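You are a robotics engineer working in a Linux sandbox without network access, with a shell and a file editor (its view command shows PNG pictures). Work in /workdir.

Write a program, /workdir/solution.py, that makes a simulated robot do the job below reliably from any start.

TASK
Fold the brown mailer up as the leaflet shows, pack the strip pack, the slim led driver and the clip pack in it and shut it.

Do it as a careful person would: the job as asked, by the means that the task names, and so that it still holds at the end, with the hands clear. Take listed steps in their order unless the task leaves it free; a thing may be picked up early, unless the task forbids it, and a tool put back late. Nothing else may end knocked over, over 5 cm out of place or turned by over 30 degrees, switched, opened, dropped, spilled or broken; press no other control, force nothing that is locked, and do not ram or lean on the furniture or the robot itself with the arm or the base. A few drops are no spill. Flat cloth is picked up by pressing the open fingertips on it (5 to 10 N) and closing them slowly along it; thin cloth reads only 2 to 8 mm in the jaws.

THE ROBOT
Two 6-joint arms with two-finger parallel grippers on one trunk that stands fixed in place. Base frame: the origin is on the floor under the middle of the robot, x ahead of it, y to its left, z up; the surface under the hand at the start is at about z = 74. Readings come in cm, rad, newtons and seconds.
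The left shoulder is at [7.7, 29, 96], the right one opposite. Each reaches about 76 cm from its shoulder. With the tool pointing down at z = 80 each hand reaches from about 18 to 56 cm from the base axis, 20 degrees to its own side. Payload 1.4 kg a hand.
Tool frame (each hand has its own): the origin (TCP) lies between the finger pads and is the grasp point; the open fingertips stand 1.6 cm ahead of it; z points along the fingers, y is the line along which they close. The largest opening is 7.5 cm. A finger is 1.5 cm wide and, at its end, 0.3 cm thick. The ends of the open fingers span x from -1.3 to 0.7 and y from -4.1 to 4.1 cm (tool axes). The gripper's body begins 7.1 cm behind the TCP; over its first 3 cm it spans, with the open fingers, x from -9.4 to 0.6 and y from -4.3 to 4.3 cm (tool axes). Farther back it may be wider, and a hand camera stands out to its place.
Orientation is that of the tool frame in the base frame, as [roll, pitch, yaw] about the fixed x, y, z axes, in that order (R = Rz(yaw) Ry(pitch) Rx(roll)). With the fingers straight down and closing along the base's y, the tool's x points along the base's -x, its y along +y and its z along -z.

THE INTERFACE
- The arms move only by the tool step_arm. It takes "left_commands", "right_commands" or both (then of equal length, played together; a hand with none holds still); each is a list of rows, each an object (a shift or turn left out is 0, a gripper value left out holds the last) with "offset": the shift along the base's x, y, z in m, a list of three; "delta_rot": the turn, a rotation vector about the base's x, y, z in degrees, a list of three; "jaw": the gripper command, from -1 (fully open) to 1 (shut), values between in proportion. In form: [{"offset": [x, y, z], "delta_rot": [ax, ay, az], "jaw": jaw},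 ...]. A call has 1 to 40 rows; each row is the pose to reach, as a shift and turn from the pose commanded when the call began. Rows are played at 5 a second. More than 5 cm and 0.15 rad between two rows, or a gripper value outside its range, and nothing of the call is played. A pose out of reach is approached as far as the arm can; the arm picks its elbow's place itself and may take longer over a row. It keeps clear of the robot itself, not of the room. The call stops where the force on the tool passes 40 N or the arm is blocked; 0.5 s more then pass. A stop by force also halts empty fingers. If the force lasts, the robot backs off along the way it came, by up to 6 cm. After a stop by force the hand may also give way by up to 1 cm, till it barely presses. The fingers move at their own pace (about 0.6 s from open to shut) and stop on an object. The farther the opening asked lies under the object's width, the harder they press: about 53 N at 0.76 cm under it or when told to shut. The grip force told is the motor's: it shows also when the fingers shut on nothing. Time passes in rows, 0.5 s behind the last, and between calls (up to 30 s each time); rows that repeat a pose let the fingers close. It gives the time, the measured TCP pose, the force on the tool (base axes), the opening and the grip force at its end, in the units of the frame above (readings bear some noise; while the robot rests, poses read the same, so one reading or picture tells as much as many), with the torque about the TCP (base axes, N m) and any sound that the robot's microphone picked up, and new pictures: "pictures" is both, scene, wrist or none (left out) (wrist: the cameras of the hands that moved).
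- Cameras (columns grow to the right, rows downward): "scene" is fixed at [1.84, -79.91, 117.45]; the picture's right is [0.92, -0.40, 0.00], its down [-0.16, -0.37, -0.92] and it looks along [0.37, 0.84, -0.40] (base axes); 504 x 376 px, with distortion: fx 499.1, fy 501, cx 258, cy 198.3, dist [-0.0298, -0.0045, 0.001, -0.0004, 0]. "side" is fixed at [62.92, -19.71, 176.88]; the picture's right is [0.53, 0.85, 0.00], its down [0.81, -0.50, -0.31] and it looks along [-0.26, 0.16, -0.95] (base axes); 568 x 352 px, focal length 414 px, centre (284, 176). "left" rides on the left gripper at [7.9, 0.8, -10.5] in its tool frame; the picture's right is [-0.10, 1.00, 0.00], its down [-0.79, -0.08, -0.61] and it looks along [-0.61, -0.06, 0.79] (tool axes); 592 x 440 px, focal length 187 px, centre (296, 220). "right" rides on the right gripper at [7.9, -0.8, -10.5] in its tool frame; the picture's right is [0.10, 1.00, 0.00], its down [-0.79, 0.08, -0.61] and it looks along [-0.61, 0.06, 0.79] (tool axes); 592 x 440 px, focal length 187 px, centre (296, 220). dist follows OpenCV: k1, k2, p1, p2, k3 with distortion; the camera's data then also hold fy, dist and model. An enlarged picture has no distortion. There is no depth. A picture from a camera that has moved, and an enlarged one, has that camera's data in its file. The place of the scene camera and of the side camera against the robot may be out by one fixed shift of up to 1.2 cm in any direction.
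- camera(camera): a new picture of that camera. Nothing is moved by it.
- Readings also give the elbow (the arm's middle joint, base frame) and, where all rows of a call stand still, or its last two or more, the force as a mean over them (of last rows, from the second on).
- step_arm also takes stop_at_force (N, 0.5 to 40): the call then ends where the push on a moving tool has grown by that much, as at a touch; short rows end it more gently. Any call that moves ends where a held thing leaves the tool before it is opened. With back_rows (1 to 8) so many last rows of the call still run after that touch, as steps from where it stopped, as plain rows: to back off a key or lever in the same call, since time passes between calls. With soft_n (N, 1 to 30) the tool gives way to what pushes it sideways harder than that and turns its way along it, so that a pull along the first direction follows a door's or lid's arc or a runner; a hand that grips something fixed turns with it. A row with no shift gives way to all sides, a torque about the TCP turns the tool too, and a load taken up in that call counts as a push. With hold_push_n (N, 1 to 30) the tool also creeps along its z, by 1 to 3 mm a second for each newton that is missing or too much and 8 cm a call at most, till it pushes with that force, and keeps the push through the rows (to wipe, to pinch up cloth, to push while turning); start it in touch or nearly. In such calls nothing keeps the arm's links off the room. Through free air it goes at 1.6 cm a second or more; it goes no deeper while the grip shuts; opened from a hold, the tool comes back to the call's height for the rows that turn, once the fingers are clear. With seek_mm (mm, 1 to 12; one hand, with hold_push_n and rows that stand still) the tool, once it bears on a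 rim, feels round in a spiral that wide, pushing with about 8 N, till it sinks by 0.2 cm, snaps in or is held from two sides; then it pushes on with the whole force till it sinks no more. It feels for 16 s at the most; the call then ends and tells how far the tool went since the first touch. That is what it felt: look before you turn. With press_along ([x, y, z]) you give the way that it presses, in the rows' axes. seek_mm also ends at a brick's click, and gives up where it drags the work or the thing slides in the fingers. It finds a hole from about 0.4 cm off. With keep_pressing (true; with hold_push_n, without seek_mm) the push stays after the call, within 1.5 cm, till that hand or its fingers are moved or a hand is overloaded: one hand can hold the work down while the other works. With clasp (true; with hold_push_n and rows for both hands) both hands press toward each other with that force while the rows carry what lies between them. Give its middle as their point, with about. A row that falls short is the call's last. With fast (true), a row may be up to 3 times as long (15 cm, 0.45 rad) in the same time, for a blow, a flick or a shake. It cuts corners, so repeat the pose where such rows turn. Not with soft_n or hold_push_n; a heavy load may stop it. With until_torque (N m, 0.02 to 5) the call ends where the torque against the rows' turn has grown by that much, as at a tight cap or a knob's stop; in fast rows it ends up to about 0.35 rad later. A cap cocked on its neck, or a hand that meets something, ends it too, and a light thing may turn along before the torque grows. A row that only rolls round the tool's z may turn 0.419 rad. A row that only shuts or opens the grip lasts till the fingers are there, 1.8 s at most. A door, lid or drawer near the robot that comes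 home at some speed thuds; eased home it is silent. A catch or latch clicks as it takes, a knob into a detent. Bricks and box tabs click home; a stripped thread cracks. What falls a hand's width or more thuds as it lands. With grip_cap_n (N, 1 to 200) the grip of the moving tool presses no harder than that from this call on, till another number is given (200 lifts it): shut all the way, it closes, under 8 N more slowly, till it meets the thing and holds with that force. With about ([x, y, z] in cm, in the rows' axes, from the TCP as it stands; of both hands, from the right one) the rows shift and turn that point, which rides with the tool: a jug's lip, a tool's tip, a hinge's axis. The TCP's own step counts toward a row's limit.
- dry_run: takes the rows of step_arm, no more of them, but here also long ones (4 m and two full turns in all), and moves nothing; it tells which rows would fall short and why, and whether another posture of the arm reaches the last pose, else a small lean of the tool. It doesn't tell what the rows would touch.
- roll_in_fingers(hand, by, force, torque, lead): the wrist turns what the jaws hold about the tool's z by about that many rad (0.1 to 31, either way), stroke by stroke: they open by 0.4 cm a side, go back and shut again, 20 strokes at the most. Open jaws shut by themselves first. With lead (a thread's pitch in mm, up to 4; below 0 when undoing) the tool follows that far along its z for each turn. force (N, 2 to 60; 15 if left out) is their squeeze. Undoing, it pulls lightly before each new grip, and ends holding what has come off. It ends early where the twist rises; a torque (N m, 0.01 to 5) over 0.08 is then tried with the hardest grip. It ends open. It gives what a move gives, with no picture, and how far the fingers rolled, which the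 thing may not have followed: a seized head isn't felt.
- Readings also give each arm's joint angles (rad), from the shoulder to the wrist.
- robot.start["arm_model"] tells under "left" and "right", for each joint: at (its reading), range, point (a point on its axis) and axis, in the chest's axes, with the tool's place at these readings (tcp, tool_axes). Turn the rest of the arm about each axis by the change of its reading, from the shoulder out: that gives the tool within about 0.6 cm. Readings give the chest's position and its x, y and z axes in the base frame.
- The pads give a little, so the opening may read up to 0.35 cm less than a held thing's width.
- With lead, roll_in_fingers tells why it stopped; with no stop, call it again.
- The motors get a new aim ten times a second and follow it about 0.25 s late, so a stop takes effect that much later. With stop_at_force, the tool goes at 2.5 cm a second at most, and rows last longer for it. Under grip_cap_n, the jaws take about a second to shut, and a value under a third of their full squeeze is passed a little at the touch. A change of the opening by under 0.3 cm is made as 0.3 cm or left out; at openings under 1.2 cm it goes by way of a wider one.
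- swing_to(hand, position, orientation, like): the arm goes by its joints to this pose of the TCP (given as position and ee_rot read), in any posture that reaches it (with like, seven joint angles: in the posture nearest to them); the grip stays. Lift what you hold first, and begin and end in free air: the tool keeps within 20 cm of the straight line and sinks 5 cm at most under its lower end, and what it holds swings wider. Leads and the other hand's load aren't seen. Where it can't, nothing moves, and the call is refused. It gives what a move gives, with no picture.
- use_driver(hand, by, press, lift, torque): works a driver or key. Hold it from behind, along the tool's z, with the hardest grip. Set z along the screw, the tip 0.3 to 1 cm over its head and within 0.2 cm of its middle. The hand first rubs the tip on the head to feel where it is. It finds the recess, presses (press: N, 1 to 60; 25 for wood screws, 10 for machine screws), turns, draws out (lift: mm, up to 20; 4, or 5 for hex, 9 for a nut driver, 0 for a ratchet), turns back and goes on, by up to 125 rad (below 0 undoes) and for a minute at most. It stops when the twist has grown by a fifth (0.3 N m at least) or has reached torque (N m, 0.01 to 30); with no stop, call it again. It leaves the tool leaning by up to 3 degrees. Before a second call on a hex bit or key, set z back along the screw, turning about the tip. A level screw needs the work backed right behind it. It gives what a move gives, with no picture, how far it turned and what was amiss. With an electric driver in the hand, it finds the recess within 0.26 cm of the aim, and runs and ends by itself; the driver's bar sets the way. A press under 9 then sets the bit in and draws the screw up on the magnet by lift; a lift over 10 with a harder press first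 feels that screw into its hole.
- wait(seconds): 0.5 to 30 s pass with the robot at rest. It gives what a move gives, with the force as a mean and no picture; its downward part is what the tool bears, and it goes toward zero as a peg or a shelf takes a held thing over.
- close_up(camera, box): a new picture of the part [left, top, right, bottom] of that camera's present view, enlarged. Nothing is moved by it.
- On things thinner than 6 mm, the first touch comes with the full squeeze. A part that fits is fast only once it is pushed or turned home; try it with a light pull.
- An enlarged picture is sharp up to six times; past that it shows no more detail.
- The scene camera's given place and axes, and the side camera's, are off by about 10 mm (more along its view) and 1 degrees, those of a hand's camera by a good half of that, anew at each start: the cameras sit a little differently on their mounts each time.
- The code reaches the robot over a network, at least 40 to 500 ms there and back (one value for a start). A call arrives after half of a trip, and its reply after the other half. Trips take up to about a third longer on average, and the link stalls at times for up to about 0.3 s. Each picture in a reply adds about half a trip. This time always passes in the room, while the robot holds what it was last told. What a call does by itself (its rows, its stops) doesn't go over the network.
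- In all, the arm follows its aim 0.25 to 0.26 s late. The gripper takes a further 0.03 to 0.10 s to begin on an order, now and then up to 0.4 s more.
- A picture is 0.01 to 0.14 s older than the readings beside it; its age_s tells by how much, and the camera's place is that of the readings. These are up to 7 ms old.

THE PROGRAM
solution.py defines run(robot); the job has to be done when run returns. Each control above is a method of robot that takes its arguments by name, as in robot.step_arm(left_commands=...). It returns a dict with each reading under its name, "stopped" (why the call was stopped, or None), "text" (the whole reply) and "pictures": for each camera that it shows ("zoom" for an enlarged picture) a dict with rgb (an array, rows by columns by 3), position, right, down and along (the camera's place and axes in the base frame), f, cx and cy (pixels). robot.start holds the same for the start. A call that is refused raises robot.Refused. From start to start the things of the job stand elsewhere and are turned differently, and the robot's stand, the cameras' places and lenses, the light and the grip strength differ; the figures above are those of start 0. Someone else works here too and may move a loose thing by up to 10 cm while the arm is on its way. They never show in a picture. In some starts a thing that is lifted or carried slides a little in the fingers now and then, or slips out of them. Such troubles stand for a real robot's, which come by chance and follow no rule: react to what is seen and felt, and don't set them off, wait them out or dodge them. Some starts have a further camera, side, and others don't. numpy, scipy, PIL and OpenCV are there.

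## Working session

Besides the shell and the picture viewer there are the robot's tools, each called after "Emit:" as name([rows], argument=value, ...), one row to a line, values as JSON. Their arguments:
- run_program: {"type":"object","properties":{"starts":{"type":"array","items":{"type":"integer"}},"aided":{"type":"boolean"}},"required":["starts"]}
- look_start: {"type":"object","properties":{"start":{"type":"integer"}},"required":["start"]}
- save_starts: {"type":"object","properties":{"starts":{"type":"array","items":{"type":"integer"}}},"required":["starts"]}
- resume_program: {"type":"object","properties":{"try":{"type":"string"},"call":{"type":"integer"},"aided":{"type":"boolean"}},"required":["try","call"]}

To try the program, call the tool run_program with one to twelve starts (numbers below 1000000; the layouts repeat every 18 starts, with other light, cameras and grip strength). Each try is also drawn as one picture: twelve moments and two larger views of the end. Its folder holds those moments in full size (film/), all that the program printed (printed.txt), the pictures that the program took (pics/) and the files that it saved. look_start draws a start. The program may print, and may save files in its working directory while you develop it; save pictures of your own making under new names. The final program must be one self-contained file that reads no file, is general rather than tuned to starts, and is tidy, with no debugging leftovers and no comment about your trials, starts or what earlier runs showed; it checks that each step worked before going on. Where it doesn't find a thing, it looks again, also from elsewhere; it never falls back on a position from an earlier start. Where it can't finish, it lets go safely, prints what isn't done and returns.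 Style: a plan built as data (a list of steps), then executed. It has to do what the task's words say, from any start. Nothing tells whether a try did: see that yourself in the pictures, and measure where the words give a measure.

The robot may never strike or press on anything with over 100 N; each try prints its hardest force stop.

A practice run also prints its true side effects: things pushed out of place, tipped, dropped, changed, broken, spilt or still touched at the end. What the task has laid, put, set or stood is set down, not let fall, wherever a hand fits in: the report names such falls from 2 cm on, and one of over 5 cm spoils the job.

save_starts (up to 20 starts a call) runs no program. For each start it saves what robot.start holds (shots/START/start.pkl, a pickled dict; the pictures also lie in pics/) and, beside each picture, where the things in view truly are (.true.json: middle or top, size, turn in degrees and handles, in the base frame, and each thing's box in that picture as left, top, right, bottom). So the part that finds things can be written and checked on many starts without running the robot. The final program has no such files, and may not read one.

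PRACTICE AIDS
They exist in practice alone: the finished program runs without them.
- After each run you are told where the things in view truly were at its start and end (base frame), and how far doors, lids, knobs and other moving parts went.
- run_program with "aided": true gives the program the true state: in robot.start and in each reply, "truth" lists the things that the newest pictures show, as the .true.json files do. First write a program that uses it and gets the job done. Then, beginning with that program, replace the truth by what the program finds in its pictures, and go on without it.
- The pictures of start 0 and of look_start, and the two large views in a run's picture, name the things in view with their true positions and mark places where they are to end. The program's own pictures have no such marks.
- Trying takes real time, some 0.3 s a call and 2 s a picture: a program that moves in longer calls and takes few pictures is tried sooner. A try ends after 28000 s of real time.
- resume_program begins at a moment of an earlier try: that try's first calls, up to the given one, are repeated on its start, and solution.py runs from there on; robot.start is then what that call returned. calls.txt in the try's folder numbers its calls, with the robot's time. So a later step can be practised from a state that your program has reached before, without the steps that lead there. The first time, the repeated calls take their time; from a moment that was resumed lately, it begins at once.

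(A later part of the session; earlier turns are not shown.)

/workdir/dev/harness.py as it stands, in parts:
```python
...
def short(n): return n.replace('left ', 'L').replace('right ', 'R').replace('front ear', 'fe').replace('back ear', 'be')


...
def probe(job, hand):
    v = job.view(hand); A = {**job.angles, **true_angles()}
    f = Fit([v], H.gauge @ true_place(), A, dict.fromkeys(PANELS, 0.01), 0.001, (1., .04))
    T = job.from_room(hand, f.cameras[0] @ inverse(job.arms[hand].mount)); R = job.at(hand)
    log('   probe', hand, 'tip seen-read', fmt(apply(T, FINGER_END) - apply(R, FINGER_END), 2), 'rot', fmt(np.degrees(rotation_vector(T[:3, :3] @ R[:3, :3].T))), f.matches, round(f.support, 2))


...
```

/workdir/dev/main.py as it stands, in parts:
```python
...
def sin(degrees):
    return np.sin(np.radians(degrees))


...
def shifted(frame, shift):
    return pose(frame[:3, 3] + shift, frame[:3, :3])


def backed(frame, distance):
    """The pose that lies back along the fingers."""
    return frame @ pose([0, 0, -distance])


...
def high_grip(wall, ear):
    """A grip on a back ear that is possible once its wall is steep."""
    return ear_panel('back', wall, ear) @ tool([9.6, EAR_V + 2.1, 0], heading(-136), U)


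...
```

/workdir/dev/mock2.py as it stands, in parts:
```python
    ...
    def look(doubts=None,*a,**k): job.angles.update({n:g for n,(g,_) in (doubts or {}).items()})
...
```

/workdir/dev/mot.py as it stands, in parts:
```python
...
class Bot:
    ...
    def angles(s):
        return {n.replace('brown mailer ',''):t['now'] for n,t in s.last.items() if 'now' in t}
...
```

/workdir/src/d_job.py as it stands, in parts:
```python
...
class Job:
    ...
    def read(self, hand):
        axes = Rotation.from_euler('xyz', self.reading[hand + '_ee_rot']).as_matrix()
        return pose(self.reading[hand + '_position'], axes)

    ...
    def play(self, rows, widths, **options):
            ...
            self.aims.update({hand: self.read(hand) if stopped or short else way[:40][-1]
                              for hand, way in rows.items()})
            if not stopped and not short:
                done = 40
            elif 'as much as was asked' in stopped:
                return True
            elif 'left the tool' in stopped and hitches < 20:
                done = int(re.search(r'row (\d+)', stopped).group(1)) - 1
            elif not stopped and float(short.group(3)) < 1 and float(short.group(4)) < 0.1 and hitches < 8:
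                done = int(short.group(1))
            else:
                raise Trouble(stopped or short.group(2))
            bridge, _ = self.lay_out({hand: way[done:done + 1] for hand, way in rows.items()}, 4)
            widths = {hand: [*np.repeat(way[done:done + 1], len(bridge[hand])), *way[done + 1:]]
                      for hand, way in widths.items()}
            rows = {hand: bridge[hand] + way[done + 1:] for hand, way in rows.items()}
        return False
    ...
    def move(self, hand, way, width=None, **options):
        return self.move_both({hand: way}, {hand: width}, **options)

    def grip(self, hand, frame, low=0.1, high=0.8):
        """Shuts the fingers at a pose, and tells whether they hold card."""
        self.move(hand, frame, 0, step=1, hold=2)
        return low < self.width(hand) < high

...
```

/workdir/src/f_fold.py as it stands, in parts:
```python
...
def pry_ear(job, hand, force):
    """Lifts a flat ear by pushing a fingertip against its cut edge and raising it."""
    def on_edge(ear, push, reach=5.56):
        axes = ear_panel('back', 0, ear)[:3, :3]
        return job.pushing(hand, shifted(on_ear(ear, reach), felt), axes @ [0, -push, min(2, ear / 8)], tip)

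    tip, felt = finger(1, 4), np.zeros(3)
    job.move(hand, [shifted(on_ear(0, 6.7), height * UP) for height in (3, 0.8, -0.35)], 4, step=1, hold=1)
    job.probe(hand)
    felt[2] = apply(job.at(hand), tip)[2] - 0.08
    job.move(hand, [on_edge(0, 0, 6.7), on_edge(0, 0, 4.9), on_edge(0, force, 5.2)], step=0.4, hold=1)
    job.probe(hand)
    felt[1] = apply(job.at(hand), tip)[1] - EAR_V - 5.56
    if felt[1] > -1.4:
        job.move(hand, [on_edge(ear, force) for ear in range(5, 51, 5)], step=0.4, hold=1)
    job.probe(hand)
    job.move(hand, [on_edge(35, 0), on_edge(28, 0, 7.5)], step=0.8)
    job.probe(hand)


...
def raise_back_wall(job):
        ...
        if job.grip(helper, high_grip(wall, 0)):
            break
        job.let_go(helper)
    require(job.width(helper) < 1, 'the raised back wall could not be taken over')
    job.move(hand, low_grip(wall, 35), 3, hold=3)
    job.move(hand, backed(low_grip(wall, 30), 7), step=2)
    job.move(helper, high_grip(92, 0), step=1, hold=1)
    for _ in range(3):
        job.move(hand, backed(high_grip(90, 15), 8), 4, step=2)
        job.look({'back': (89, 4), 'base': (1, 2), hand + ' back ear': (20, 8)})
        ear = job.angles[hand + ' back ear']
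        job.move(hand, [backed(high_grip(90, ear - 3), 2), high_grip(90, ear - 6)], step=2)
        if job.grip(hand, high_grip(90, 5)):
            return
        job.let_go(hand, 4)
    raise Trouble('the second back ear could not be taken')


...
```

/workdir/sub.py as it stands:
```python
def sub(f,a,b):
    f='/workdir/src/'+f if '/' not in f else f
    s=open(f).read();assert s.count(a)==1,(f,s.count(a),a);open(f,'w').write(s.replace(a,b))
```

```bash
cd /workdir && cat src/c_vision.py && cat dev/harness.py && cat build.py sub.py L P
```

```text
# ----------------------------------------------------------------------------------- seeing

CARD_HUE = 0.24
FINGER_CORNER = (0.42, 0.16, 1.6)  # the corner of a fingertip that the hand's camera sees foremost


class View:
    """A picture of a hand's camera, with its colours balanced on the grey gripper."""

    def __init__(self, picture):
        left, _, right = np.linalg.svd(np.stack([picture['right'], picture['down'], picture['along']], 1))
        self.pose = pose(picture['position'], left @ right)
        self.focus, self.centre = picture['f'], np.array([picture['cx'], picture['cy']]) - 0.5
        rgb = picture['rgb'].astype(np.float32)
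        column = int(self.centre[0])
        grey = rgb[-35:, column - 25:column + 25].mean((0, 1))
        self.rgb = rgb * (grey.mean() / grey)
        self.light = self.rgb.mean(2)
        self.warmth = self.rgb[..., 0] - self.rgb[..., 2]
        self.hue = self.warmth / (self.light + 8)
        self.gripper = np.zeros_like(self.light)

    def pixels(self, points, camera=None):
        seen = apply(inverse(self.pose if camera is None else camera), points)
        return self.focus * seen[..., :2] / np.maximum(seen[..., 2:], 0.5) + self.centre

    def on_level(self, pixels, height):
        rays = np.c_[(pixels - self.centre) / self.focus, np.ones(len(pixels))] @ self.pose[:3, :3].T
        return self.pose[:3, 3] + rays * ((height - self.pose[2, 3]) / np.minimum(rays[:, 2:], -0.05))

    def mark_gripper(self, hand_pose, width):
        """Notes which pixels the hand itself covers."""
        parts = [[(x, y, z) for x in (-9.6, 0.9) for y in (-4.7, 4.7) for z in (-6.2, -13)]]
        for sign in (-1, 1):
            parts.append([(x, sign * (width / 2 + y), z) for x, thick, z in (
                (-0.6, 0.4, 1.8), (0.8, 0.4, 1.8), (-9.6, 2.7, -5), (0.8, 2.7, -5), (0.8, 2.7, -6.6))
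                for y in (-0.1, thick)])
        for part in parts:
            corners = self.pixels(apply(hand_pose, part)).round().astype(np.int32)
            cv2.fillConvexPoly(self.gripper, cv2.convexHull(corners), 1)


def sample(image, pixels):
    """An image's values at a table of pixel positions; not a number outside of it."""
    pixels = pixels.astype(np.float32)
    return cv2.remap(image, pixels[..., 0], pixels[..., 1], cv2.INTER_LINEAR, borderValue=np.nan)


def draw_blank():
    """A map of the flat blank at 10 cells a cm: the number of the panel, or -1."""
    chart = np.full((700, 700), -1, np.int32)
    for number, (*_, outline) in enumerate(PANELS.values()):
        cv2.fillPoly(chart, [(outline[:, ::-1] * 10 + 350).round().astype(np.int32)], number)
    return chart


def trace_outlines():
    """Points half a cm apart round each panel: the panel's number, the point, the way out."""
    rows = []
    for number, (*_, outline) in enumerate(PANELS.values()):
        sense = np.sign(cv2.contourArea(outline.astype(np.float32), True))
        for start, end in zip(outline, np.roll(outline, -1, 0)):
            count, along = round(2 * np.linalg.norm(end - start)), unit(end - start)
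            rows += [[number, *(start + (end - start) * (k + 0.5) / count), 0, sense * along[1], -sense * along[0], 0]
                     for k in range(count)]
    rows = np.array(rows)
    return rows[:, 0].astype(int), rows[:, 1:4], rows[:, 4:]


BLANK = draw_blank()
EDGE_PANEL, EDGE_POINT, EDGE_OUT = trace_outlines()
# For each crease, the edge points that turn with it.
TURNS_WITH = {name: EDGE_PANEL == number for number, name in enumerate(PANELS)}
for _name in reversed(PANELS):
    if PANELS[_name][0]:
        TURNS_WITH[PANELS[_name][0]] = TURNS_WITH[PANELS[_name][0]] | TURNS_WITH[_name]


def panel_at(points):
    cells = np.clip(np.round(points[..., :2] * 10 + 350), 0, 699).astype(int)
    return BLANK[cells[..., 0], cells[..., 1]]


def first_hit(frames, eye, points):
    """Where the rays from the eye first meet a panel, as a share of the way to their points."""
    start = np.einsum('pij,pi->pj', frames[:, :3, :3], eye - frames[:, :3, 3])[:, None]
    rays = (points - eye) @ frames[:, :3, :3]
    share = -start[..., 2] / np.where(np.abs(rays[..., 2]) < 1e-6, 1e-6, rays[..., 2])
    hit = (share > 0) & (panel_at(start + share[..., None] * rays) == np.arange(len(frames))[:, None])
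    return np.where(hit, share, np.inf).min(0)


class Contour:
    """The edges of the mailer that a camera should see against the room."""

    def __init__(self, view, camera, frames):
        eye, axes = camera[:3, 3], frames[EDGE_PANEL, :3, :3]
        points = np.einsum('nij,nj->ni', axes, EDGE_POINT) + frames[EDGE_PANEL, :3, 3]
        out, normal = np.einsum('nij,nj->ni', axes, EDGE_OUT), axes[..., 2]
        distance = np.linalg.norm(eye - points, axis=1)
        facing = np.sum((eye - points) * normal, 1) / distance
        across = np.cross(points - eye, np.cross(normal, out))
        across *= (np.sign(np.sum(across * out, 1)) / np.linalg.norm(across, axis=1))[:, None]
        seen = (np.abs(facing) > 0.15) & (apply(inverse(camera), points)[:, 2] > 2)
        seen &= first_hit(frames, eye, points - 0.2 * out) > 0.99
        for gap in (0.3, 0.7):
            seen &= np.isinf(first_hit(frames, eye, points + gap * across))
        points = points + CARD / 2 * np.sign(facing)[:, None] * normal
        pixels = view.pixels(points, camera)
        seen &= sample(view.gripper, pixels[None])[0] == 0
        self.index, self.points, self.pixels = np.nonzero(seen)[0], points[seen], pixels[seen]
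        along = view.pixels(self.points + 0.01 * np.cross(normal, out)[seen], camera) - self.pixels
        self.normals = along[:, ::-1] * [1, -1] / np.linalg.norm(along, axis=1, keepdims=True)
        outward = view.pixels(self.points + 0.01 * across[seen], camera) - self.pixels
        self.normals *= np.sign(np.sum(outward * self.normals, 1))[:, None]
        # How many pixels an edge moves outward for each cm that its point moves.
        slope = -np.sum(self.normals * (self.pixels - view.centre), 1)
        depth = apply(inverse(camera), self.points)[:, 2:]
        self.gradient = np.c_[view.focus * self.normals, slope] / depth @ camera[:3, :3].T

    def turning(self, point, axis):
        return np.sum(self.gradient * np.cross(axis, self.points - point), 1)

    def search(self, view, reach):
        """How far outward the card ends in the picture at each point; not a number where it doesn't."""
        steps = np.arange(-np.ceil(reach.max()) - 3, np.ceil(reach.max()) + 3.1, 0.5)
        line = self.pixels[:, None] + steps[:, None] * self.normals[:, None]
        warmth, light, hue, gripper = (sample(image, line) for image in (view.warmth, view.light, view.hue, view.gripper))
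        inner, outer, steps = np.s_[:, :-12], np.s_[:, 12:], steps[6:-6]
        fits = (hue[inner] > CARD_HUE) & (hue[outer] < hue[inner] - 0.17) & (light[outer] > 0.4 * light[inner])
        fits &= (gripper[outer] == 0) & (np.abs(steps) <= reach[:, None])
        drop = np.nan_to_num(warmth[:, 4:-8] - warmth[:, 8:-4])
        best = np.clip((fits * drop * np.exp(-0.5 * (steps / reach[:, None]) ** 2)).argmax(1), 1, len(steps) - 2)
        before, peak, after = (drop[np.arange(len(best)), best + k] for k in (-1, 0, 1))
        fine = np.clip(0.5 * (before - after) / np.minimum(before - 2 * peak + after, -1e-6), -0.5, 0.5)
        return np.where(fits[np.arange(len(best)), best] & (peak > 7), steps[best] + fine / 2, np.nan)


class Fit:
    """The mailer's place and angles, and the cameras' poses, that bring its edges onto the pictures'."""

    def __init__(self, views, place, angles, doubts, shift, camera_doubt=(0.1, 0.004)):
        self.views, self.start = views, (place, angles)
        self.spread = np.r_[shift, shift, 3 * shift, [doubts.get(name, 0.3 if name == 'base' else 1) for name in PANELS],
                            np.tile(np.repeat(camera_doubt, 3), len(views))]
        self.set_state(np.zeros(len(self.spread)))
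        for narrowing in (1, 1, 0.6, 0.4, 0.25, 0.15, 0.08, 0.04, 0):
            self.improve(narrowing)

    def set_state(self, state):
        self.state = state
        self.place = self.start[0] @ flat(*state[:3], 0)
        self.angles = {name: self.start[1][name] + change for name, change in zip(PANELS, state[3:])}
        self.cameras = [view.pose @ twist(six) for view, six in zip(self.views, state[3 + len(PANELS):].reshape(-1, 6))]

    def improve(self, narrowing):
        frames = np.array([self.place @ panel(name, self.angles) for name in PANELS])
        slopes, misses, reaches, self.contours = [np.zeros((0, len(self.state)))], [[]], [[]], []
        for number, (view, camera) in enumerate(zip(self.views, self.cameras)):
            contour = Contour(view, camera, frames)
            if not len(contour.index):
                continue
            slope = np.zeros((len(contour.index), len(self.state)))
            slope[:, :2] = contour.gradient @ self.start[0][:3, :2]
            slope[:, 2] = contour.turning(self.place[:3, 3], np.radians(UP))
            for column, (name, (_, point, axis, _)), frame in zip(slope.T[3:], PANELS.items(), frames):
                column[:] = TURNS_WITH[name][contour.index] * contour.turning(
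                    apply(frame, point), np.radians(frame[:3, :3] @ axis))
            first = 3 + len(PANELS) + 6 * number
            slope[:, first:first + 3] = -contour.gradient @ camera[:3, :3]
            slope[:, first + 3:first + 6] = -np.transpose([contour.turning(camera[:3, 3], axis) for axis in camera[:3, :3].T])
            reach = np.clip(2.5 * narrowing * np.linalg.norm(slope * self.spread, axis=1), 3, 45)
            contour.miss = contour.search(view, reach)
            found = np.isfinite(contour.miss)
            slopes.append(slope[found]), misses.append(contour.miss[found]), reaches.append(reach[found])
            self.contours.append(contour)
        slope, miss, reach = np.concatenate(slopes), np.concatenate(misses), np.concatenate(reaches)
        change = np.zeros(len(self.state))
        for _ in range(4):
            weight = 1 / (1 + (5 * (miss - slope @ change) / reach) ** 2) / (reach / 3) ** 2
            self.information = slope.T @ (slope * weight[:, None]) + np.diag(self.spread ** -2)
            change = np.linalg.solve(self.information, slope.T @ (weight * miss) - self.state / self.spread ** 2)
        self.set_state(self.state + change)
        self.matches = int(np.sum(np.abs(miss - slope @ change) < 1.2))
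        self.support = self.matches / max(1, sum(len(contour.index) for contour in self.contours))


def fit_mailer(views, place, angles, doubts, shift):
    fit = Fit(views, place, angles, doubts, shift)
    return fit.place, {**angles, **{name: fit.angles[name] for name in doubts}}


def find_blank(views):
    """The rough place of the flat blank, and how well it matches."""
    grid = np.stack(np.meshgrid(np.arange(-20, 100.0), np.arange(-70, 70.0), [TABLE], indexing='ij'), -1)[:, :, 0]
    chart = 0
    for view in views:
        pixels = view.pixels(grid)
        known = (sample(view.gripper, pixels) == 0) & (apply(inverse(view.pose), grid)[..., 2] > 2)
        chart = chart + known * np.where(sample(view.hue, pixels) > CARD_HUE, 1, -1).astype(np.float32)
    cells = np.stack(np.meshgrid(np.arange(-36, 37), np.arange(-36, 37), [0], indexing='ij'), -1)[:, :, 0]
    best = (-np.inf,)
    for yaw in range(-180, 180, 3):
        shape = (panel_at(apply(flat(0, 0, -yaw), cells)) >= 0).astype(np.float32)
        template = 2 * shape - cv2.dilate(shape, np.ones((9, 9)))
        _, score, _, (column, row) = cv2.minMaxLoc(cv2.matchTemplate(chart, template, cv2.TM_CCORR))
        best = max(best, (score / np.abs(template).sum() / len(views), *grid[row + 36, column + 36, :2], yaw))
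    return flat(*best[1:]), best[0]


def find_fingertips(view, hand_pose, width):
    """The pixels of both fingertips, or None if they don't stand out."""
    found = []
    for sign in (-1, 1):
        corner = np.add(FINGER_CORNER, width / 2 * V) * [1, sign, 1]
        tip, root = view.pixels(apply(hand_pose, [corner, corner + [0, 0.2 * sign, -2.5]]))
        along = (root - tip) / 100
        across = along[::-1] * [-1, 1]
        patch = tip + np.arange(-110, 176)[:, None, None] * along + np.arange(-110, 110)[:, None] * across
        image = sample(view.light, patch)
        dark, light = np.percentile(image[-48:], 8), np.median(image[:95])
        if not light > 1.6 * dark + 10:
            return None
        _, labels = cv2.connectedComponents((image < (dark + light) / 2).astype(np.uint8))
        rows, columns = np.nonzero(labels == np.bincount(labels[-1][labels[-1] > 0], minlength=1).argmax())
        near = (rows > rows.min() + 4) & (rows < rows.min() + 12)
        if rows.min() == 0 or not near.any():
            return None
        found.append(patch[rows.min(), round(columns[near].mean())])
    return np.array(found)


# Length, width, height; and which colour channel stands out on each.
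THINGS = {'strip pack': ((12.2, 3.2, 1.6), 2), 'slim led driver': ((8.8, 3.8, 1.8), 1), 'clip pack': ((5.6, 4.2, 1.7), 0)}


def corners_of(name, levels=(0, 1)):
    return np.array([(x, y, z) for x in (-0.5, 0.5) for y in (-0.5, 0.5) for z in levels]) * THINGS[name][0]


def find_thing(view, name, level=TABLE):
    """The pose of the middle of a thing's underside, or None if it isn't wholly in view."""
    size, channel = THINGS[name]
    rgb = cv2.GaussianBlur(view.rgb, (0, 0), 0.6)
    lead = (rgb[..., channel] - np.delete(rgb, channel, 2).max(2)) / (view.light + 15)
    coloured = lead > (0.4, 0.12, 0.17)[channel]
    ground = cv2.medianBlur(np.clip(view.light, 0, 255).astype(np.uint8), 151)
    white = (view.light > 0.5 * (ground + np.minimum(1.9 * ground, 250))) & (view.hue < CARD_HUE)
    count, labels = cv2.connectedComponents((coloured | white).astype(np.uint8))
    # The driver's sides look like the table, so that only its top counts.
    corners = corners_of(name, (1,) if channel == 1 else (0, 1))
    ways = np.array([heading(azimuth)[:2] for azimuth in range(0, 360, 15)])
    best, least = None, 0.22
    for label in np.nonzero(np.bincount(labels[coloured], minlength=count) > 12)[0]:
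        pixels = np.argwhere(labels == label)[:, ::-1].astype(float)
        top = view.on_level(pixels, level + size[2])
        middle, sides, yaw = cv2.minAreaRect(top[:, :2].astype(np.float32))
        if not (0.7 < max(sides) / size[0] < 1.7 and 0.7 < min(sides) / size[1] < 2.2):
            continue
        extent = (pixels @ ways.T).max(0) + 0.3
        scale = np.linalg.norm(top.mean(0) - view.pose[:3, 3]) / view.focus
        for turn in (0, 90):
            fit = least_squares(lambda at: (view.pixels(apply(flat(*at, level), corners)) @ ways.T).max(0) - extent,
                                [*middle, yaw + turn], x_scale=[1, 1, 10], loss='soft_l1')
            miss = scale * np.sqrt(np.mean(fit.fun ** 2))
            if miss < least:
                best, least = flat(*fit.x, level), miss
    return best


def is_bare_table(view, points):
    pixels = view.pixels(points)[None]
    light, colour = sample(view.light, pixels)[0], np.ptp(sample(view.rgb, pixels)[0], axis=1)
    usual = np.median(light)
    bare = (np.abs(light - usual) < 0.3 * usual) & (colour < 0.2 * usual) & (sample(view.gripper, pixels)[0] == 0)
    return bare.mean() > 0.99


# ---- development harness: logging, truth, resume, data set
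import builtins, os, pickle, sys, time, traceback, zlib


def log(*a):
    with open('log.txt', 'a') as f: builtins.print(*a, file=f)


def fmt(a, n=1): return '[' + ' '.join('%.*f' % (n, x) for x in np.ravel(a)) + ']'


def short(n): return n.replace('left ', 'L').replace('right ', 'R').replace('front ear', 'fe').replace('back ear', 'be')


def panel_name(n):
    return n[13:].replace('wall top', 'top').replace(' wall', '').replace('lid wing', 'wing').replace(' flap', '')


class H:
    n = 0; truth = {}; fresh = {}; gauge = np.eye(4); title = ''; shown = {}; looks = 0; views = []; box = None


def true_place():
    T = H.fresh
    m = H.truth.get('brown mailer')
    ref = {'front wall': (-5.9, 0), 'back wall': (5.9, 0), 'left outer wall': (0, 9.84), 'right outer wall': (0, -9.84)}
    A, Q = [], []
    if 'brown mailer' in T: A.append((0, 0)); Q.append(m['centre'][:2])
    for k, p in ref.items():
        if 'brown mailer ' + k in T: A.append(p); Q.append(T['brown mailer ' + k]['pivot'][:2])
    if m is None or not A or (len(A) < 2 and 'brown mailer' not in T): return H.box
    A = np.array(A) @ [1, 1j]; Q = np.array(Q) @ [1, 1j]
    z = np.sum((Q - Q.mean()) * np.conj(A - A.mean())) + (20 if 'brown mailer' in T else 0) * np.exp(1j * np.radians(m['yaw'] + 90))
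    a = np.angle(z); c = Q.mean() - A.mean() * np.exp(1j * a)
    if m['tilt'] > 3 and 'brown mailer back wall' in T:
        c = np.array(T['brown mailer back wall']['pivot'][:2]) @ [1, 1j] - 5.9 * np.exp(1j * a)
    H.box = flat(c.real, c.imag, np.degrees(a))
    return H.box


def true_angles():
    A = {panel_name(k): t['now'] for k, t in H.truth.items() if k.startswith('brown mailer ') and 'now' in t}
    if 'brown mailer' in H.truth: A['base'] = H.truth['brown mailer']['tilt']
    return A


def xyz(P): return [P[0, 3], P[1, 3], yaw_of(P)]


def note(reply):
    if 'truth' in reply:
        H.fresh = {t['name']: t for t in reply['truth']}
        H.truth.update(H.fresh)


def where():
    s = [f for f in traceback.extract_stack() if f.name not in (
        'where', 'h_travel', 'h_look', 'move', 'move_both', 'run', '<module>', 'h_run') and 'solution' in f.filename or 'main.py' in f.filename and f.name not in ('move', 'move_both')]
    return '/'.join('%s:%d' % (f.name, f.lineno) for f in s[-2:]) if s[-1].name in ('grip', 'let_go', 'settle', 'release', 'bend') else '%s:%d' % (s[-1].name, s[-1].lineno)


_call, _travel, _look, _view = Job.call, Job.travel, Job.look, Job.view


def h_call(job, control, **k):
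    H.n += 1
    reply = _call(job, control, **k)
    note(reply)
    if control == 'camera': H.picture = reply['pictures'][k['camera']]
    odd = [l for l in reply['text'].split('\n') if l.strip() and not l.startswith(('clock', 'left_', 'right_', 'chest', 'left joints', 'right joints', 'stops so far'))]
    if odd and control not in ('camera', 'close_up'): log('   !! #%d' % H.n, control, str(odd)[:330])
    return reply


def changes():
    out = []
    A = true_angles()
    for k, v in A.items():
        if abs(v - H.shown.get(k, 0)) >= 1.5: out.append('%s=%.0f' % (short(k), v)); H.shown[k] = v
    for k in THINGS:
        if k in H.truth:
            t = H.truth[k]; p = np.r_[t['centre'], t['yaw'], t['tilt']]
            if k not in H.shown or np.abs((p - H.shown[k]) / [1, 1, 1, 10, 10]).max() > .25: out.append('%s%s' % (k[:2], fmt(p))); H.shown[k] = p
    return ' '.join(out)


def h_travel(job, ways, widths=None, **k):
    try:
        return _travel(job, ways, widths, **k)
    finally:
        out = ['#%d %.0fs' % (H.n, job.reading['clock']), where()]
        for hand in ways:
            p = apply(job.at(hand), FINGER_END)
            F = job.place[:3, :3].T @ job.reading.get(hand + '_mean force', job.reading[hand + '_force']) * [1, SIDE[hand], 1]
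            out += [hand[0].upper() + fmt(p), 'lag' + fmt(p - apply(job.aim(hand), FINGER_END)), 'F' + fmt(F, 0), 'w%.2f' % job.width(hand)]
        if H.truth and true_place() is not None:
            e = xyz(inverse(job.place) @ H.gauge @ H.box)
            if np.abs(np.array(e) / [1, 1, 5]).max() > .25: out.append('box' + fmt(e))
            out.append(changes())
        log(*out)


def h_view(job, hand):
    view = _view(job, hand)
    p = dict(H.picture); p['rgb'] = cv2.imencode('.png', np.ascontiguousarray(p['rgb']))[1]
    H.views.append(dict(hand=hand, picture=p, pose=view.pose, hand_pose=job.true(hand), width=job.width(hand), read=job.read(hand),
                        truth=dict(H.truth), fresh=list(H.fresh), gauge=H.gauge, where=where(), n=H.n, title=H.title))
    with open('views.pkl', 'ab') as f: pickle.dump(H.views[-1], f)
    return view


def h_look(job, *a, **k):
    H.views = []; before = (job.place.copy(), dict(job.angles)); t0 = time.process_time(); spot = where()
    try:
        return _look(job, *a, **k)
    finally:
        doubts = (a[0] if a else k.get('doubts')) or {}
        out = ['  LOOK', spot, '%.1fs' % (time.process_time() - t0)]
        if H.truth and true_place() is not None:
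            P, A = H.gauge @ H.box, true_angles()
            e = xyz(inverse(job.place) @ P)
            out += ['err' + fmt(e, 2)] + ['%s %.0f/%.0f' % (short(n), job.angles[n], A.get(n, np.nan)) for n in doubts]
            with open('looks.pkl', 'ab') as f: pickle.dump(dict(where=spot, title=H.title, n=[v['n'] for v in H.views], before=before, args=(a, k), place=P, angles=A, got=(job.place, dict(job.angles))), f)
            if OPT.get('fix'):
                if np.abs(np.array(e) / [1, 1, 6]).max() > .45: out.append('FIXED place'); job.place = P
                for n, (_, doubt) in doubts.items():
                    if n in A and abs(job.angles[n] - A[n]) > (3 if n in ('back', 'base', 'front') else 6): out.append('FIXED ' + short(n)); job.angles[n] = A[n]
        else:
            out += [fmt(xyz(job.place))] + ['%s %.0f' % (short(n), job.angles[n]) for n in doubts]
        log(*out, getattr(job, 'quality', ''))


Job.call, Job.travel, Job.look, Job.view = h_call, h_travel, h_look, h_view


def probe(job, hand):
    v = job.view(hand); A = {**job.angles, **true_angles()}
    f = Fit([v], H.gauge @ true_place(), A, dict.fromkeys(PANELS, 0.01), 0.001, (1., .04))
    T = job.from_room(hand, f.cameras[0] @ inverse(job.arms[hand].mount)); R = job.at(hand)
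    log('   probe', hand, 'tip seen-read', fmt(apply(T, FINGER_END) - apply(R, FINGER_END), 2), 'rot', fmt(np.degrees(rotation_vector(T[:3, :3] @ R[:3, :3].T))), f.matches, round(f.support, 2))


Job.probe = probe


def state_key(r): return np.array([r['clock'], *r['left_position'], *r['right_position']])


def save(job, number):
    job.call('wait', seconds=.5)
    state = {k: v for k, v in job.__dict__.items() if k not in ('robot', 'reading', 'arms')}
    arms = {h: (a.given_mount, a.errors) for h, a in job.arms.items()}
    hs = {k: getattr(H, k) for k in ('n', 'truth', 'gauge', 'shown', 'box')}
    pickle.dump((number, PLAN[number][0] if number < len(PLAN) else '', state, arms, hs), open('/workdir/states2/%s.pkl' % '_'.join(map(str, state_key(job.reading))), 'wb'))
    log('=== call %d, %.0f s: %s' % (H.n, job.reading['clock'], PLAN[number][0] if number < len(PLAN) else 'END'))


def restore(robot):
    job = Job.__new__(Job); job.robot, job.reading = robot, robot.start
    num = lambda f: np.array([float(a) for a in f[:-4].split('_')])
    f = min(os.listdir('/workdir/states2'), key=lambda f: np.abs(num(f) - state_key(robot.start)).sum())
    number, title, state, arms, hs = pickle.load(open('/workdir/states2/' + f, 'rb'))
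    log('resumed', f, 'off', fmt(num(f) - state_key(robot.start), 2))
    job.__dict__.update(state); job.arms = {}
    for k, v in DEFAULTS().items(): job.__dict__.setdefault(k, v)
    for h, (m, e) in arms.items(): job.arms[h] = Arm(h, m); job.arms[h].set_errors(e)
    for k, v in hs.items(): setattr(H, k, v)
    titles = [p[0] for p in PLAN]
    return job, titles.index(OPT['at'].replace('_', ' ')) if 'at' in OPT else titles.index(title) if title in titles else number


def DEFAULTS(): return {}


def run(robot):
    os.makedirs('/workdir/states2', exist_ok=True)
    if robot.start['clock'] > 0: job, first = restore(robot)
    else: job, first = Job(robot), 0
    note(robot.start)
    for number in range(first, len(PLAN) + 1):
        if number > first: save(job, number)
        if number == len(PLAN): break
        H.title, step, *arguments = PLAN[number]
        if H.title.replace(' ', '_') == OPT.get('until'): break
        try:
            step(job, *arguments)
        except (Trouble, robot.Refused) as trouble:
            log('STOPPED', H.title, repr(trouble)); print('STOPPED', H.title, repr(trouble)); break
        except Exception:
            log('CRASH', traceback.format_exc()); print('CRASH', traceback.format_exc()[-600:]); break
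        if number == 0:
            for h, a in job.arms.items(): log(h, 'foot', fmt(a.errors[:3]), fmt(np.degrees(a.errors[3:6])), 'joints', fmt(np.degrees(a.errors[6:12])), 'mount', fmt(a.errors[12:15], 2), fmt(np.degrees(a.errors[15:])))
            if H.truth and true_place() is not None:
                H.gauge = job.place @ inverse(H.box); log('gauge', fmt(xyz(inverse(H.box) @ job.place), 2), 'blank', fmt(xyz(H.box)))
    if H.truth: log('final', {short(k): round(v) for k, v in true_angles().items()})
"""python3 build.py [final] [KEY=value ...]: joins src/*.py into solution.py (with the dev harness unless final)"""
import glob,sys
src=''.join(open(f).read() for f in sorted(glob.glob('/workdir/src/*.py')))
open('/workdir/dev/main.py','w').write(src)
if 'final' in sys.argv: open('/workdir/solution.py','w').write(src)
elif 'only' not in sys.argv:
    opts=dict(a.split('=',1) for a in sys.argv[1:] if '=' in a)
    open('/workdir/solution.py','w').write(src+'\n\nOPT=%r\n'%opts+open('/workdir/dev/harness.py').read())
def sub(f,a,b):
    f='/workdir/src/'+f if '/' not in f else f
    s=open(f).read();assert s.count(a)==1,(f,s.count(a),a);open(f,'w').write(s.replace(a,b))
#!/bin/bash
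# show the log of the newest run(s)
d=$(ls -dt /workdir/runs/*/ | head -1); echo $d; cat $d/log.txt | cut -c1-${1:-260}
#!/bin/bash
# montage of the newest run's pictures: P pattern cols scale
d=$(ls -dt /workdir/runs/*/ | head -1)
python3 -c "
import cv2,sys,glob,re
sys.path.insert(0,'/workdir/tmp')
from mont import mont
f=[x for x in sorted(glob.glob('$d/pics/*.png')) if re.search('${1:-zoom}',x.split('/')[-1]) and not x.split('/')[-1].startswith('000')][${4:-:}];print([x.split('/')[-1] for x in f])
cv2.imwrite('/workdir/tmp/a.png',mont([cv2.imread(x) for x in f],${2:-2},${3:-1}))"
```

```bash
cd /workdir && cat dev/mock2.py && ./L 220 | tail -30
```

```text
"""kinematic mock of the whole plan: python3 dev/mock2.py [layout...] [-v]"""
import sys,pickle,traceback;sys.path.insert(0,'/workdir/dev')
import numpy as np
import main as M
from main import *
import clear,card
lay=pickle.load(open('/workdir/tmp/lay.pkl','rb'));IT=pickle.load(open('/workdir/tmp/items.pkl','rb'))
V_='-v' in sys.argv
def where():
    s=[f for f in traceback.extract_stack() if 'main.py' in f.filename and f.name not in('move','move_both','travel','play','grip','let_go','settle','release')]
    return '%s:%d'%(s[-1].name,s[-1].lineno)
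def sim(s):
    st=pickle.load(open(f'/workdir/shots/{s}/start.pkl','rb'))
    class R:
        start=st
        class Refused(Exception): pass
    job=Job(R);job.reading=dict(st);job.place=flat(*lay[s]);true_things={n:flat(*v) for n,v in IT[s].items()};job.things=dict(true_things);W={h:7.5 for h in SIDE};T=[0];held={}
    job.reading['text']=''
    def play(rows,widths,**o):
        out=[]
        for h,way in rows.items():
            m=[job.arms[h].margin(f) for f in way];k=int(np.argmin(m))
            if m[k]<.08:
                try:q=job.arms[h].joints(way[k]);j=np.argmin(np.minimum(q-Arm.LOW,Arm.HIGH-q))+1
                except Trouble:j=0
                out.append('%s margin %.2f j%d row %d/%d'%(h,m[k],j,k,len(way)))
        n=len(next(iter(rows.values())));worst=9;xmin=99
        for k in sorted({*range(0,n,2),n-1}):
            P={h:clear.hand_parts(h,rows[h][k] if h in rows else job.aims[h],widths[h][k] if h in widths else W[h],np.eye(4)) for h in SIDE}
            if np.linalg.norm(P['left']['rail'].mean(0)-P['right']['rail'].mean(0))<32: worst=min(worst,clear.gap(*P.values()))
            for h in rows:
                A=np.concatenate([v for n_,v in P[h].items() if n_!='arm']);A=A[(A[:,2]<95)&(np.abs(A[:,1])<40)]
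                if len(A): xmin=min(xmin,A[:,0].min())
        for h,way in rows.items():
            for n_,p in true_things.items():
                if h in held and held[h][0]==n_: continue
                d=9
                for k in range(n):
                    if np.linalg.norm(way[k][:3,3]-p[:3,3])>22: continue
                    A=np.concatenate(list(clear.hand_parts(h,way[k],widths[h][k] if h in widths else W[h],np.eye(4)).values()))
                    Q=np.abs(apply(inverse(p),A)-[0,0,THINGS[n_][0][2]/2])-np.array(THINGS[n_][0])/2;d=min(d,np.linalg.norm(np.maximum(Q,0),axis=1).min())
                if d<1.5 and not any(k in where() for k in('pick','set_aside','pack')): out.append('%s near %s %.1f'%(h,n_,d))
        if V_ and 'pick' in where() and 'grip_cap_n' in o: out.append('%s at %s tool %s x %s'%(h,np.round(way[-1][:3,3]),np.round(way[-1][:3,2],2),np.round(way[-1][:3,0],1)))
        if worst<1.5: out.append('gap %.1f'%worst)
        
        for h,way in rows.items():
            job.aims[h]=way[-1];job.reading[h+'_position']=way[-1][:3,3];job.reading[h+'_ee_rot']=Rotation.from_matrix(way[-1][:3,:3]).as_euler('xyz')
            if h in widths:
                W[h]=widths[h][-1];near=[n_ for n_,p in true_things.items() if np.linalg.norm(p[:3,3]-way[-1][:3,3])<3.5]
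                if W[h]==0 and near and 'grip_cap_n' in o:
                    held[h]=(near[0],inverse(way[-1])@true_things[near[0]]);W[h]=THINGS[near[0]][0][int(abs(way[-1][:3,1]@true_things[near[0]][:3,1])>.7)]
                elif h in held and o.get('grip_cap_n')==200:
                    n_,rel=held.pop(h);p=way[-1]@rel;true_things[n_]=flat(*p[:2,3],yaw_of(p))
                    out.append('put %s %s'%(n_[:5],np.round(p[:2,3])))
                job.reading[h+'_width']=max(W[h],.7 if any(k in where() for k in('locked','wing','seat')) else .2)
        T[0]+=n*.2+.9
        out=[o_ for o_ in out if V_ or not('0.01 j6' in o_ or '0.04 j4' in o_ or 'put' in o_ and 'pack:' in where())]
        if out: print('  ',where(),*out)
        return False
    job.play=play;job.call=lambda c,**k:{'text':''};job.view=lambda h:T.__setitem__(0,T[0]+.3)
    def look(doubts=None,*a,**k): job.angles.update({n:g for n,(g,_) in (doubts or {}).items()})
    job.look=look
    M.find_thing=lambda v,n,*a:true_things[n];M.is_bare_table=lambda v,p:all(np.linalg.norm(p[:,:2]-apply(q,corners_of(n))[:,None,:2],axis=2).min()>.5 for n,q in true_things.items()) and not (panel_at(apply(inverse(job.place),p))>=0).any()
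    M.find_blank=lambda v:(job.place,1);M.find_fingertips=lambda *a:None;M.solve_errors=lambda *a:np.zeros(14)
    class F:
        matches=0
        def __init__(s,*a):pass
    M.Fit=F
    print('layout',s,np.round(lay[s]),first_grip(job))
    for title,step,*a in PLAN:
        if V_: print(title,round(T[0]))
        if title.replace(' ','_') in sys.argv: break
        try: step(job,*a)
        except Trouble as t: print('  STOP',title,t);break
for s in [int(a) for a in sys.argv[1:] if a.isdigit()] or range(18): sim(s)
#72 115s take_back_ear:982 L[8.0 3.2 0.2] lag[-0.0 0.2 0.9] F[-6 1 22] w0.00 
#73 118s pry_ear:965 R[9.3 14.2 0.3] lag[-0.0 -0.1 0.2] F[-1 -0 1] w3.94 
   probe right tip seen-read [-0.12 0.17 -0.10] rot [0.0 -0.2 0.2] 125 0.86
#75 122s pry_ear:968 R[9.4 12.2 0.3] lag[-0.5 1.8 -0.5] F[-3 7 0] w4.00 
   probe right tip seen-read [-0.08 0.47 -0.21] rot [0.5 -0.1 0.3] 121 0.85
#77 127s pry_ear:972 R[9.4 10.2 4.6] lag[-0.5 1.8 -0.2] F[1 4 4] w3.97 Rbe=51
   probe right tip seen-read [-0.04 0.34 -0.09] rot [0.6 0.3 0.5] 83 0.53
#79 129s pry_ear:974 R[9.3 12.9 3.9] lag[-0.1 0.0 -0.1] F[3 -2 -1] w3.94 Rbe=23
   probe right tip seen-read [-0.21 0.06 -0.17] rot [0.2 0.1 0.1] 113 0.63
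#81 131s take_back_ear:986 R[9.2 16.9 4.4] lag[-0.1 0.1 -0.1] F[1 0 -1] w3.04 
  LOOK take_back_ear:987 0.2s err[0.13 0.01 -0.29] Rbe 19/23 
#84 136s take_back_ear:989 R[9.3 10.6 2.6] lag[0.0 0.4 -0.2] F[-1 2 2] w3.07 Rbe=38
#85 137s take_back_ear:991 R[9.0 11.1 1.6] lag[0.0 0.1 -0.0] F[-6 1 1] w1.15 Rbe=36
#86 139s take_back_ear:992/grip:680 R[9.0 10.9 1.8] lag[0.0 -0.1 0.2] F[-4 0 1] w0.22 Rbe=45
#87 141s take_back_ear:993 L[8.0 3.1 11.8] lag[0.0 0.1 -0.2] F[-1 0 -2] w0.00 
#88 142s raise_back_wall:1019 L[-0.6 16.1 16.1] lag[0.1 0.1 0.1] F[3 -1 -1] w3.01 
#89 146s raise_back_wall:1020 R[9.7 15.8 3.6] lag[-0.7 -0.3 0.1] F[1 -1 0] w0.22 box[3.4 -5.0 4.1] Rbe=38 back=68 base=3
#90 153s raise_back_wall:1022 L[9.1 17.2 9.0] lag[-0.0 0.0 -0.0] F[-5 -1 1] w3.01 box[-0.3 0.7 -2.1] 
  LOOK raise_back_wall:1024 0.2s err[-0.09 -0.20 -0.35] back 70/68 base 0/3 Rbe 40/38 
#93 156s raise_back_wall:1026 L[7.2 11.6 3.6] lag[0.1 0.0 0.0] F[-0 -1 2] w3.01 
#94 157s raise_back_wall:1027/grip:680 L[7.2 11.6 3.6] lag[0.0 0.0 0.0] F[-4 -0 1] w0.22 box[0.2 -0.1 -1.5] 
#95 159s raise_back_wall:1031 R[5.9 11.2 3.6] lag[0.1 -0.0 0.1] F[-1 0 1] w3.01 Rbe=24
#96 160s raise_back_wall:1032 R[4.0 17.0 6.9] lag[0.1 0.1 -0.1] F[-3 -0 0] w3.01 
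#97 162s raise_back_wall:1033 L[5.6 11.6 3.8] lag[-0.2 -0.0 0.0] F[4 1 -2] w0.22 box[-0.4 -0.3 -0.6] back=88
#98 167s raise_back_wall:1035 R[3.9 16.8 9.6] lag[-0.0 -0.1 0.0] F[-1 -0 -1] w4.00 box[-0.4 -0.3 -0.8] 
  LOOK raise_back_wall:1036 0.2s err[-0.13 -0.02 0.25] back 89/88 base 1/3 Rbe 20/24 
   !! #101 step_arm ['right hand out of reach, approached as far as the arm can: row 3 (row 3: joint 6 at its end (1 is at the shoulder); short by 2.1 cm and 0.035 rad)']
#101 170s raise_back_wall:1038 R[4.6 14.2 7.0] lag[0.0 0.0 0.0] F[0 1 2] w4.00 
STOPPED raise the back wall Trouble('row 3: joint 6 at its end (1 is at the shoulder); short by 2.1 cm and 0.035 rad')
final {'Rfe': 0, 'Router': 0, 'Rtop': 0, 'Rinner': 0, 'front': 0, 'Rbe': 24, 'back': 88, 'Lfe': 0, 'Rwing': 0, 'Louter': 1, 'Ltop': 0, 'Lbe': 1, 'Linner': 0, 'Lwing': 0, 'lid': 0, 'tuck': 0, 'base': 3}
```

```bash
cd /workdir && python3 - <<'E'
from sub import sub
import re
s=open('src/f_fold.py').read()
s=s.replace("    job.probe(hand)\n","")
open('src/f_fold.py','w').write(s)
sub('f_fold.py',"""        job.move(hand, backed(high_grip(90, 15), 8), 4, step=2)
        job.look({'back': (89, 4), 'base': (1, 2), hand + ' back ear': (20, 8)})
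        ear = job.angles[hand + ' back ear']
        job.move(hand, [backed(high_grip(90, ear - 3), 2), high_grip(90, ear - 6)], step=2)
        if job.grip(hand, high_grip(90, 5)):
""","""        job.move(hand, backed(shifted(high_grip(90, 0), -U), 8), 4.5, step=2)
        job.look({'back': (89, 4), 'base': (1, 2), hand + ' back ear': (20, 8)})
        job.move(hand, shifted(high_grip(90, 0), -2.6 * sin(job.angles[hand + ' back ear']) * U), step=2)
        if job.grip(hand, high_grip(90, 0)):
""")
sub('d_job.py',"float(short.group(3)) < 1 and float(short.group(4)) < 0.1","float(short.group(3)) < 2.5 and float(short.group(4)) < 0.12")
E
python3 build.py fix=1 && python3 dev/mock2.py 2 | cut -c1-200
```

```text
layout 2 [36.  6. -7.] ('right', 0, 22)
   set_aside:1388 put strip [ 40. -35.]
   set_aside:1388 put clip  [34. 47.]
```

Emit:
resume_program(try="070_start2", call=68, aided=true)

```text
start 2: the program ran to its end; ended at 214 s after 50 calls; force stops 0; side effects: mailer front is still touched; picture: runs/073_start2/film.png
truly, at the start (base frame, cm): brown mailer middle [36.3, 6.1, 74.1], turned -97.0 degrees; strip pack middle [26.1, -25.4, 74.8], turned -113.0 degrees; brown mailer inside top [36.7, 6.0, 74.3], turned -97.0 degrees; slim led driver middle [41.6, 39.9, 74.9], turned -89.0 degrees; clip pack middle [58.9, 34.8, 74.8], turned 174.0 degrees; brown mailer right front ear middle [25.9, -4.9, 74.1], turned to -0.0 degrees (shut 90.0, open 0.0); blue plug middle [26.3, 65.8, 74.7], turned -90.0 degrees; brown mailer right outer wall middle [34.8, -7.0, 74.1], turned to -0.0 degrees (shut 90.0, open 0.0); brown mailer right wall top middle [34.4, -10.7, 74.1], turned to 0.0 degrees (shut 90.0, open 0.0); brown mailer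 right inner wall middle [33.9, -14.3, 74.1], turned to 0.0 degrees (shut 90.0, open 0.0); brown mailer front wall middle [27.2, 7.1, 74.1], turned to 0.0 degrees (shut 90.0, open 0.0); blue test lead middle [40.7, 65.7, 74.3]; brown mailer right back ear middle [44.0, -7.0, 74.1], turned to 0.0 degrees (shut 90.0, open 0.0); brown mailer back wall middle [45.5, 5.0, 74.1], turned to -0.0 degrees (shut 90.0, open 0.0); brown mailer left front ear middle [28.7, 19.2, 74.1], turned to -0.0 degrees (shut 90.0, open 0.0); brown mailer right lid wing middle [53.3, -7.2, 74.1], turned to 0.0 degrees (shut 90.0, open 0.0)
truly, at the end (base frame, cm): brown mailer middle [47.5, -1.8, 74.6], turned -101.0 degrees; strip pack middle [41.4, -35.2, 74.8], turned -179.0 degrees; brown mailer inside top [47.9, -1.8, 74.7], turned -101.0 degrees; slim led driver middle [41.6, 39.9, 74.9], turned -89.0 degrees; clip pack middle [48.7, 35.1, 74.8], turned 180.0 degrees; brown mailer front wall middle [41.1, -0.5, 78.2], turned to 76.3 degrees (shut 90.0, open 0.0); brown mailer left front ear middle [43.4, 11.4, 78.1], turned to 0.7 degrees (shut 90.0, open 0.0); brown mailer right lid wing middle [55.5, -14.6, 85.9], turned to 0.1 degrees (shut 90.0, open 0.0); brown mailer left outer wall middle [49.9, 11.2, 74.6], turned to 1.2 degrees (shut 90.0, open 0.0); brown mailer right back ear middle [52.3, -15.0, 77.2], turned to -5.1 degrees (shut 90.0, open 0.0); brown mailer left wall top middle [50.6, 14.8, 74.6], turned to 0.0 degrees (shut 90.0, open 0.0); brown mailer right inner wall middle [43.7, -21.9, 74.6], turned to -0.0 degrees (shut 90.0, open 0.0); brown mailer right wall top middle [44.4, -18.3, 74.6], turned to -0.0 degrees (shut 90.0, open 0.0); brown mailer back wall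 middle [54.4, -3.0, 77.3], turned to 73.5 degrees (shut 90.0, open 0.0); brown mailer right outer wall middle [45.0, -14.7, 74.6], turned to -0.0 degrees (shut 90.0, open 0.0); brown mailer left back ear middle [56.7, 8.9, 77.1], turned to -2.1 degrees (shut 90.0, open 0.0)
truly, parts that move: brown mailer right front ear turns from 90 (shut) to 0 (open) degrees: -0 at the start, -0 to 0.1 on the way, 0.1 at the end; brown mailer right outer wall turns from 90 (shut) to 0 (open) degrees: -0 at the start, -0.2 to 0.1 on the way, -0 at the end; brown mailer right wall top turns from 90 (shut) to 0 (open) degrees: 0 at the start, 0 to 0 on the way, -0 at the end; brown mailer right inner wall turns from 90 (shut) to 0 (open) degrees: 0 at the start, 0 to 0 on the way, -0 at the end; brown mailer front wall turns from 90 (shut) to 0 (open) degrees: 0 at the start, 0 to 76.3 on the way, 76.3 at the end; brown mailer right back ear turns from 90 (shut) to 0 (open) degrees: 0 at the start, -79.4 to 48.8 on the way, -5.1 at the end; brown mailer back wall turns from 90 (shut) to 0 (open) degrees: -0 at the start, -0 to 161.4 on the way, 73.5 at the end; brown mailer left front ear turns from 90 (shut) to 0 (open) degrees: -0 at the start, -0 to 0.7 on the way, 0.7 at the end
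STOPPED raise the front wall Trouble('the front wall slipped out')
```

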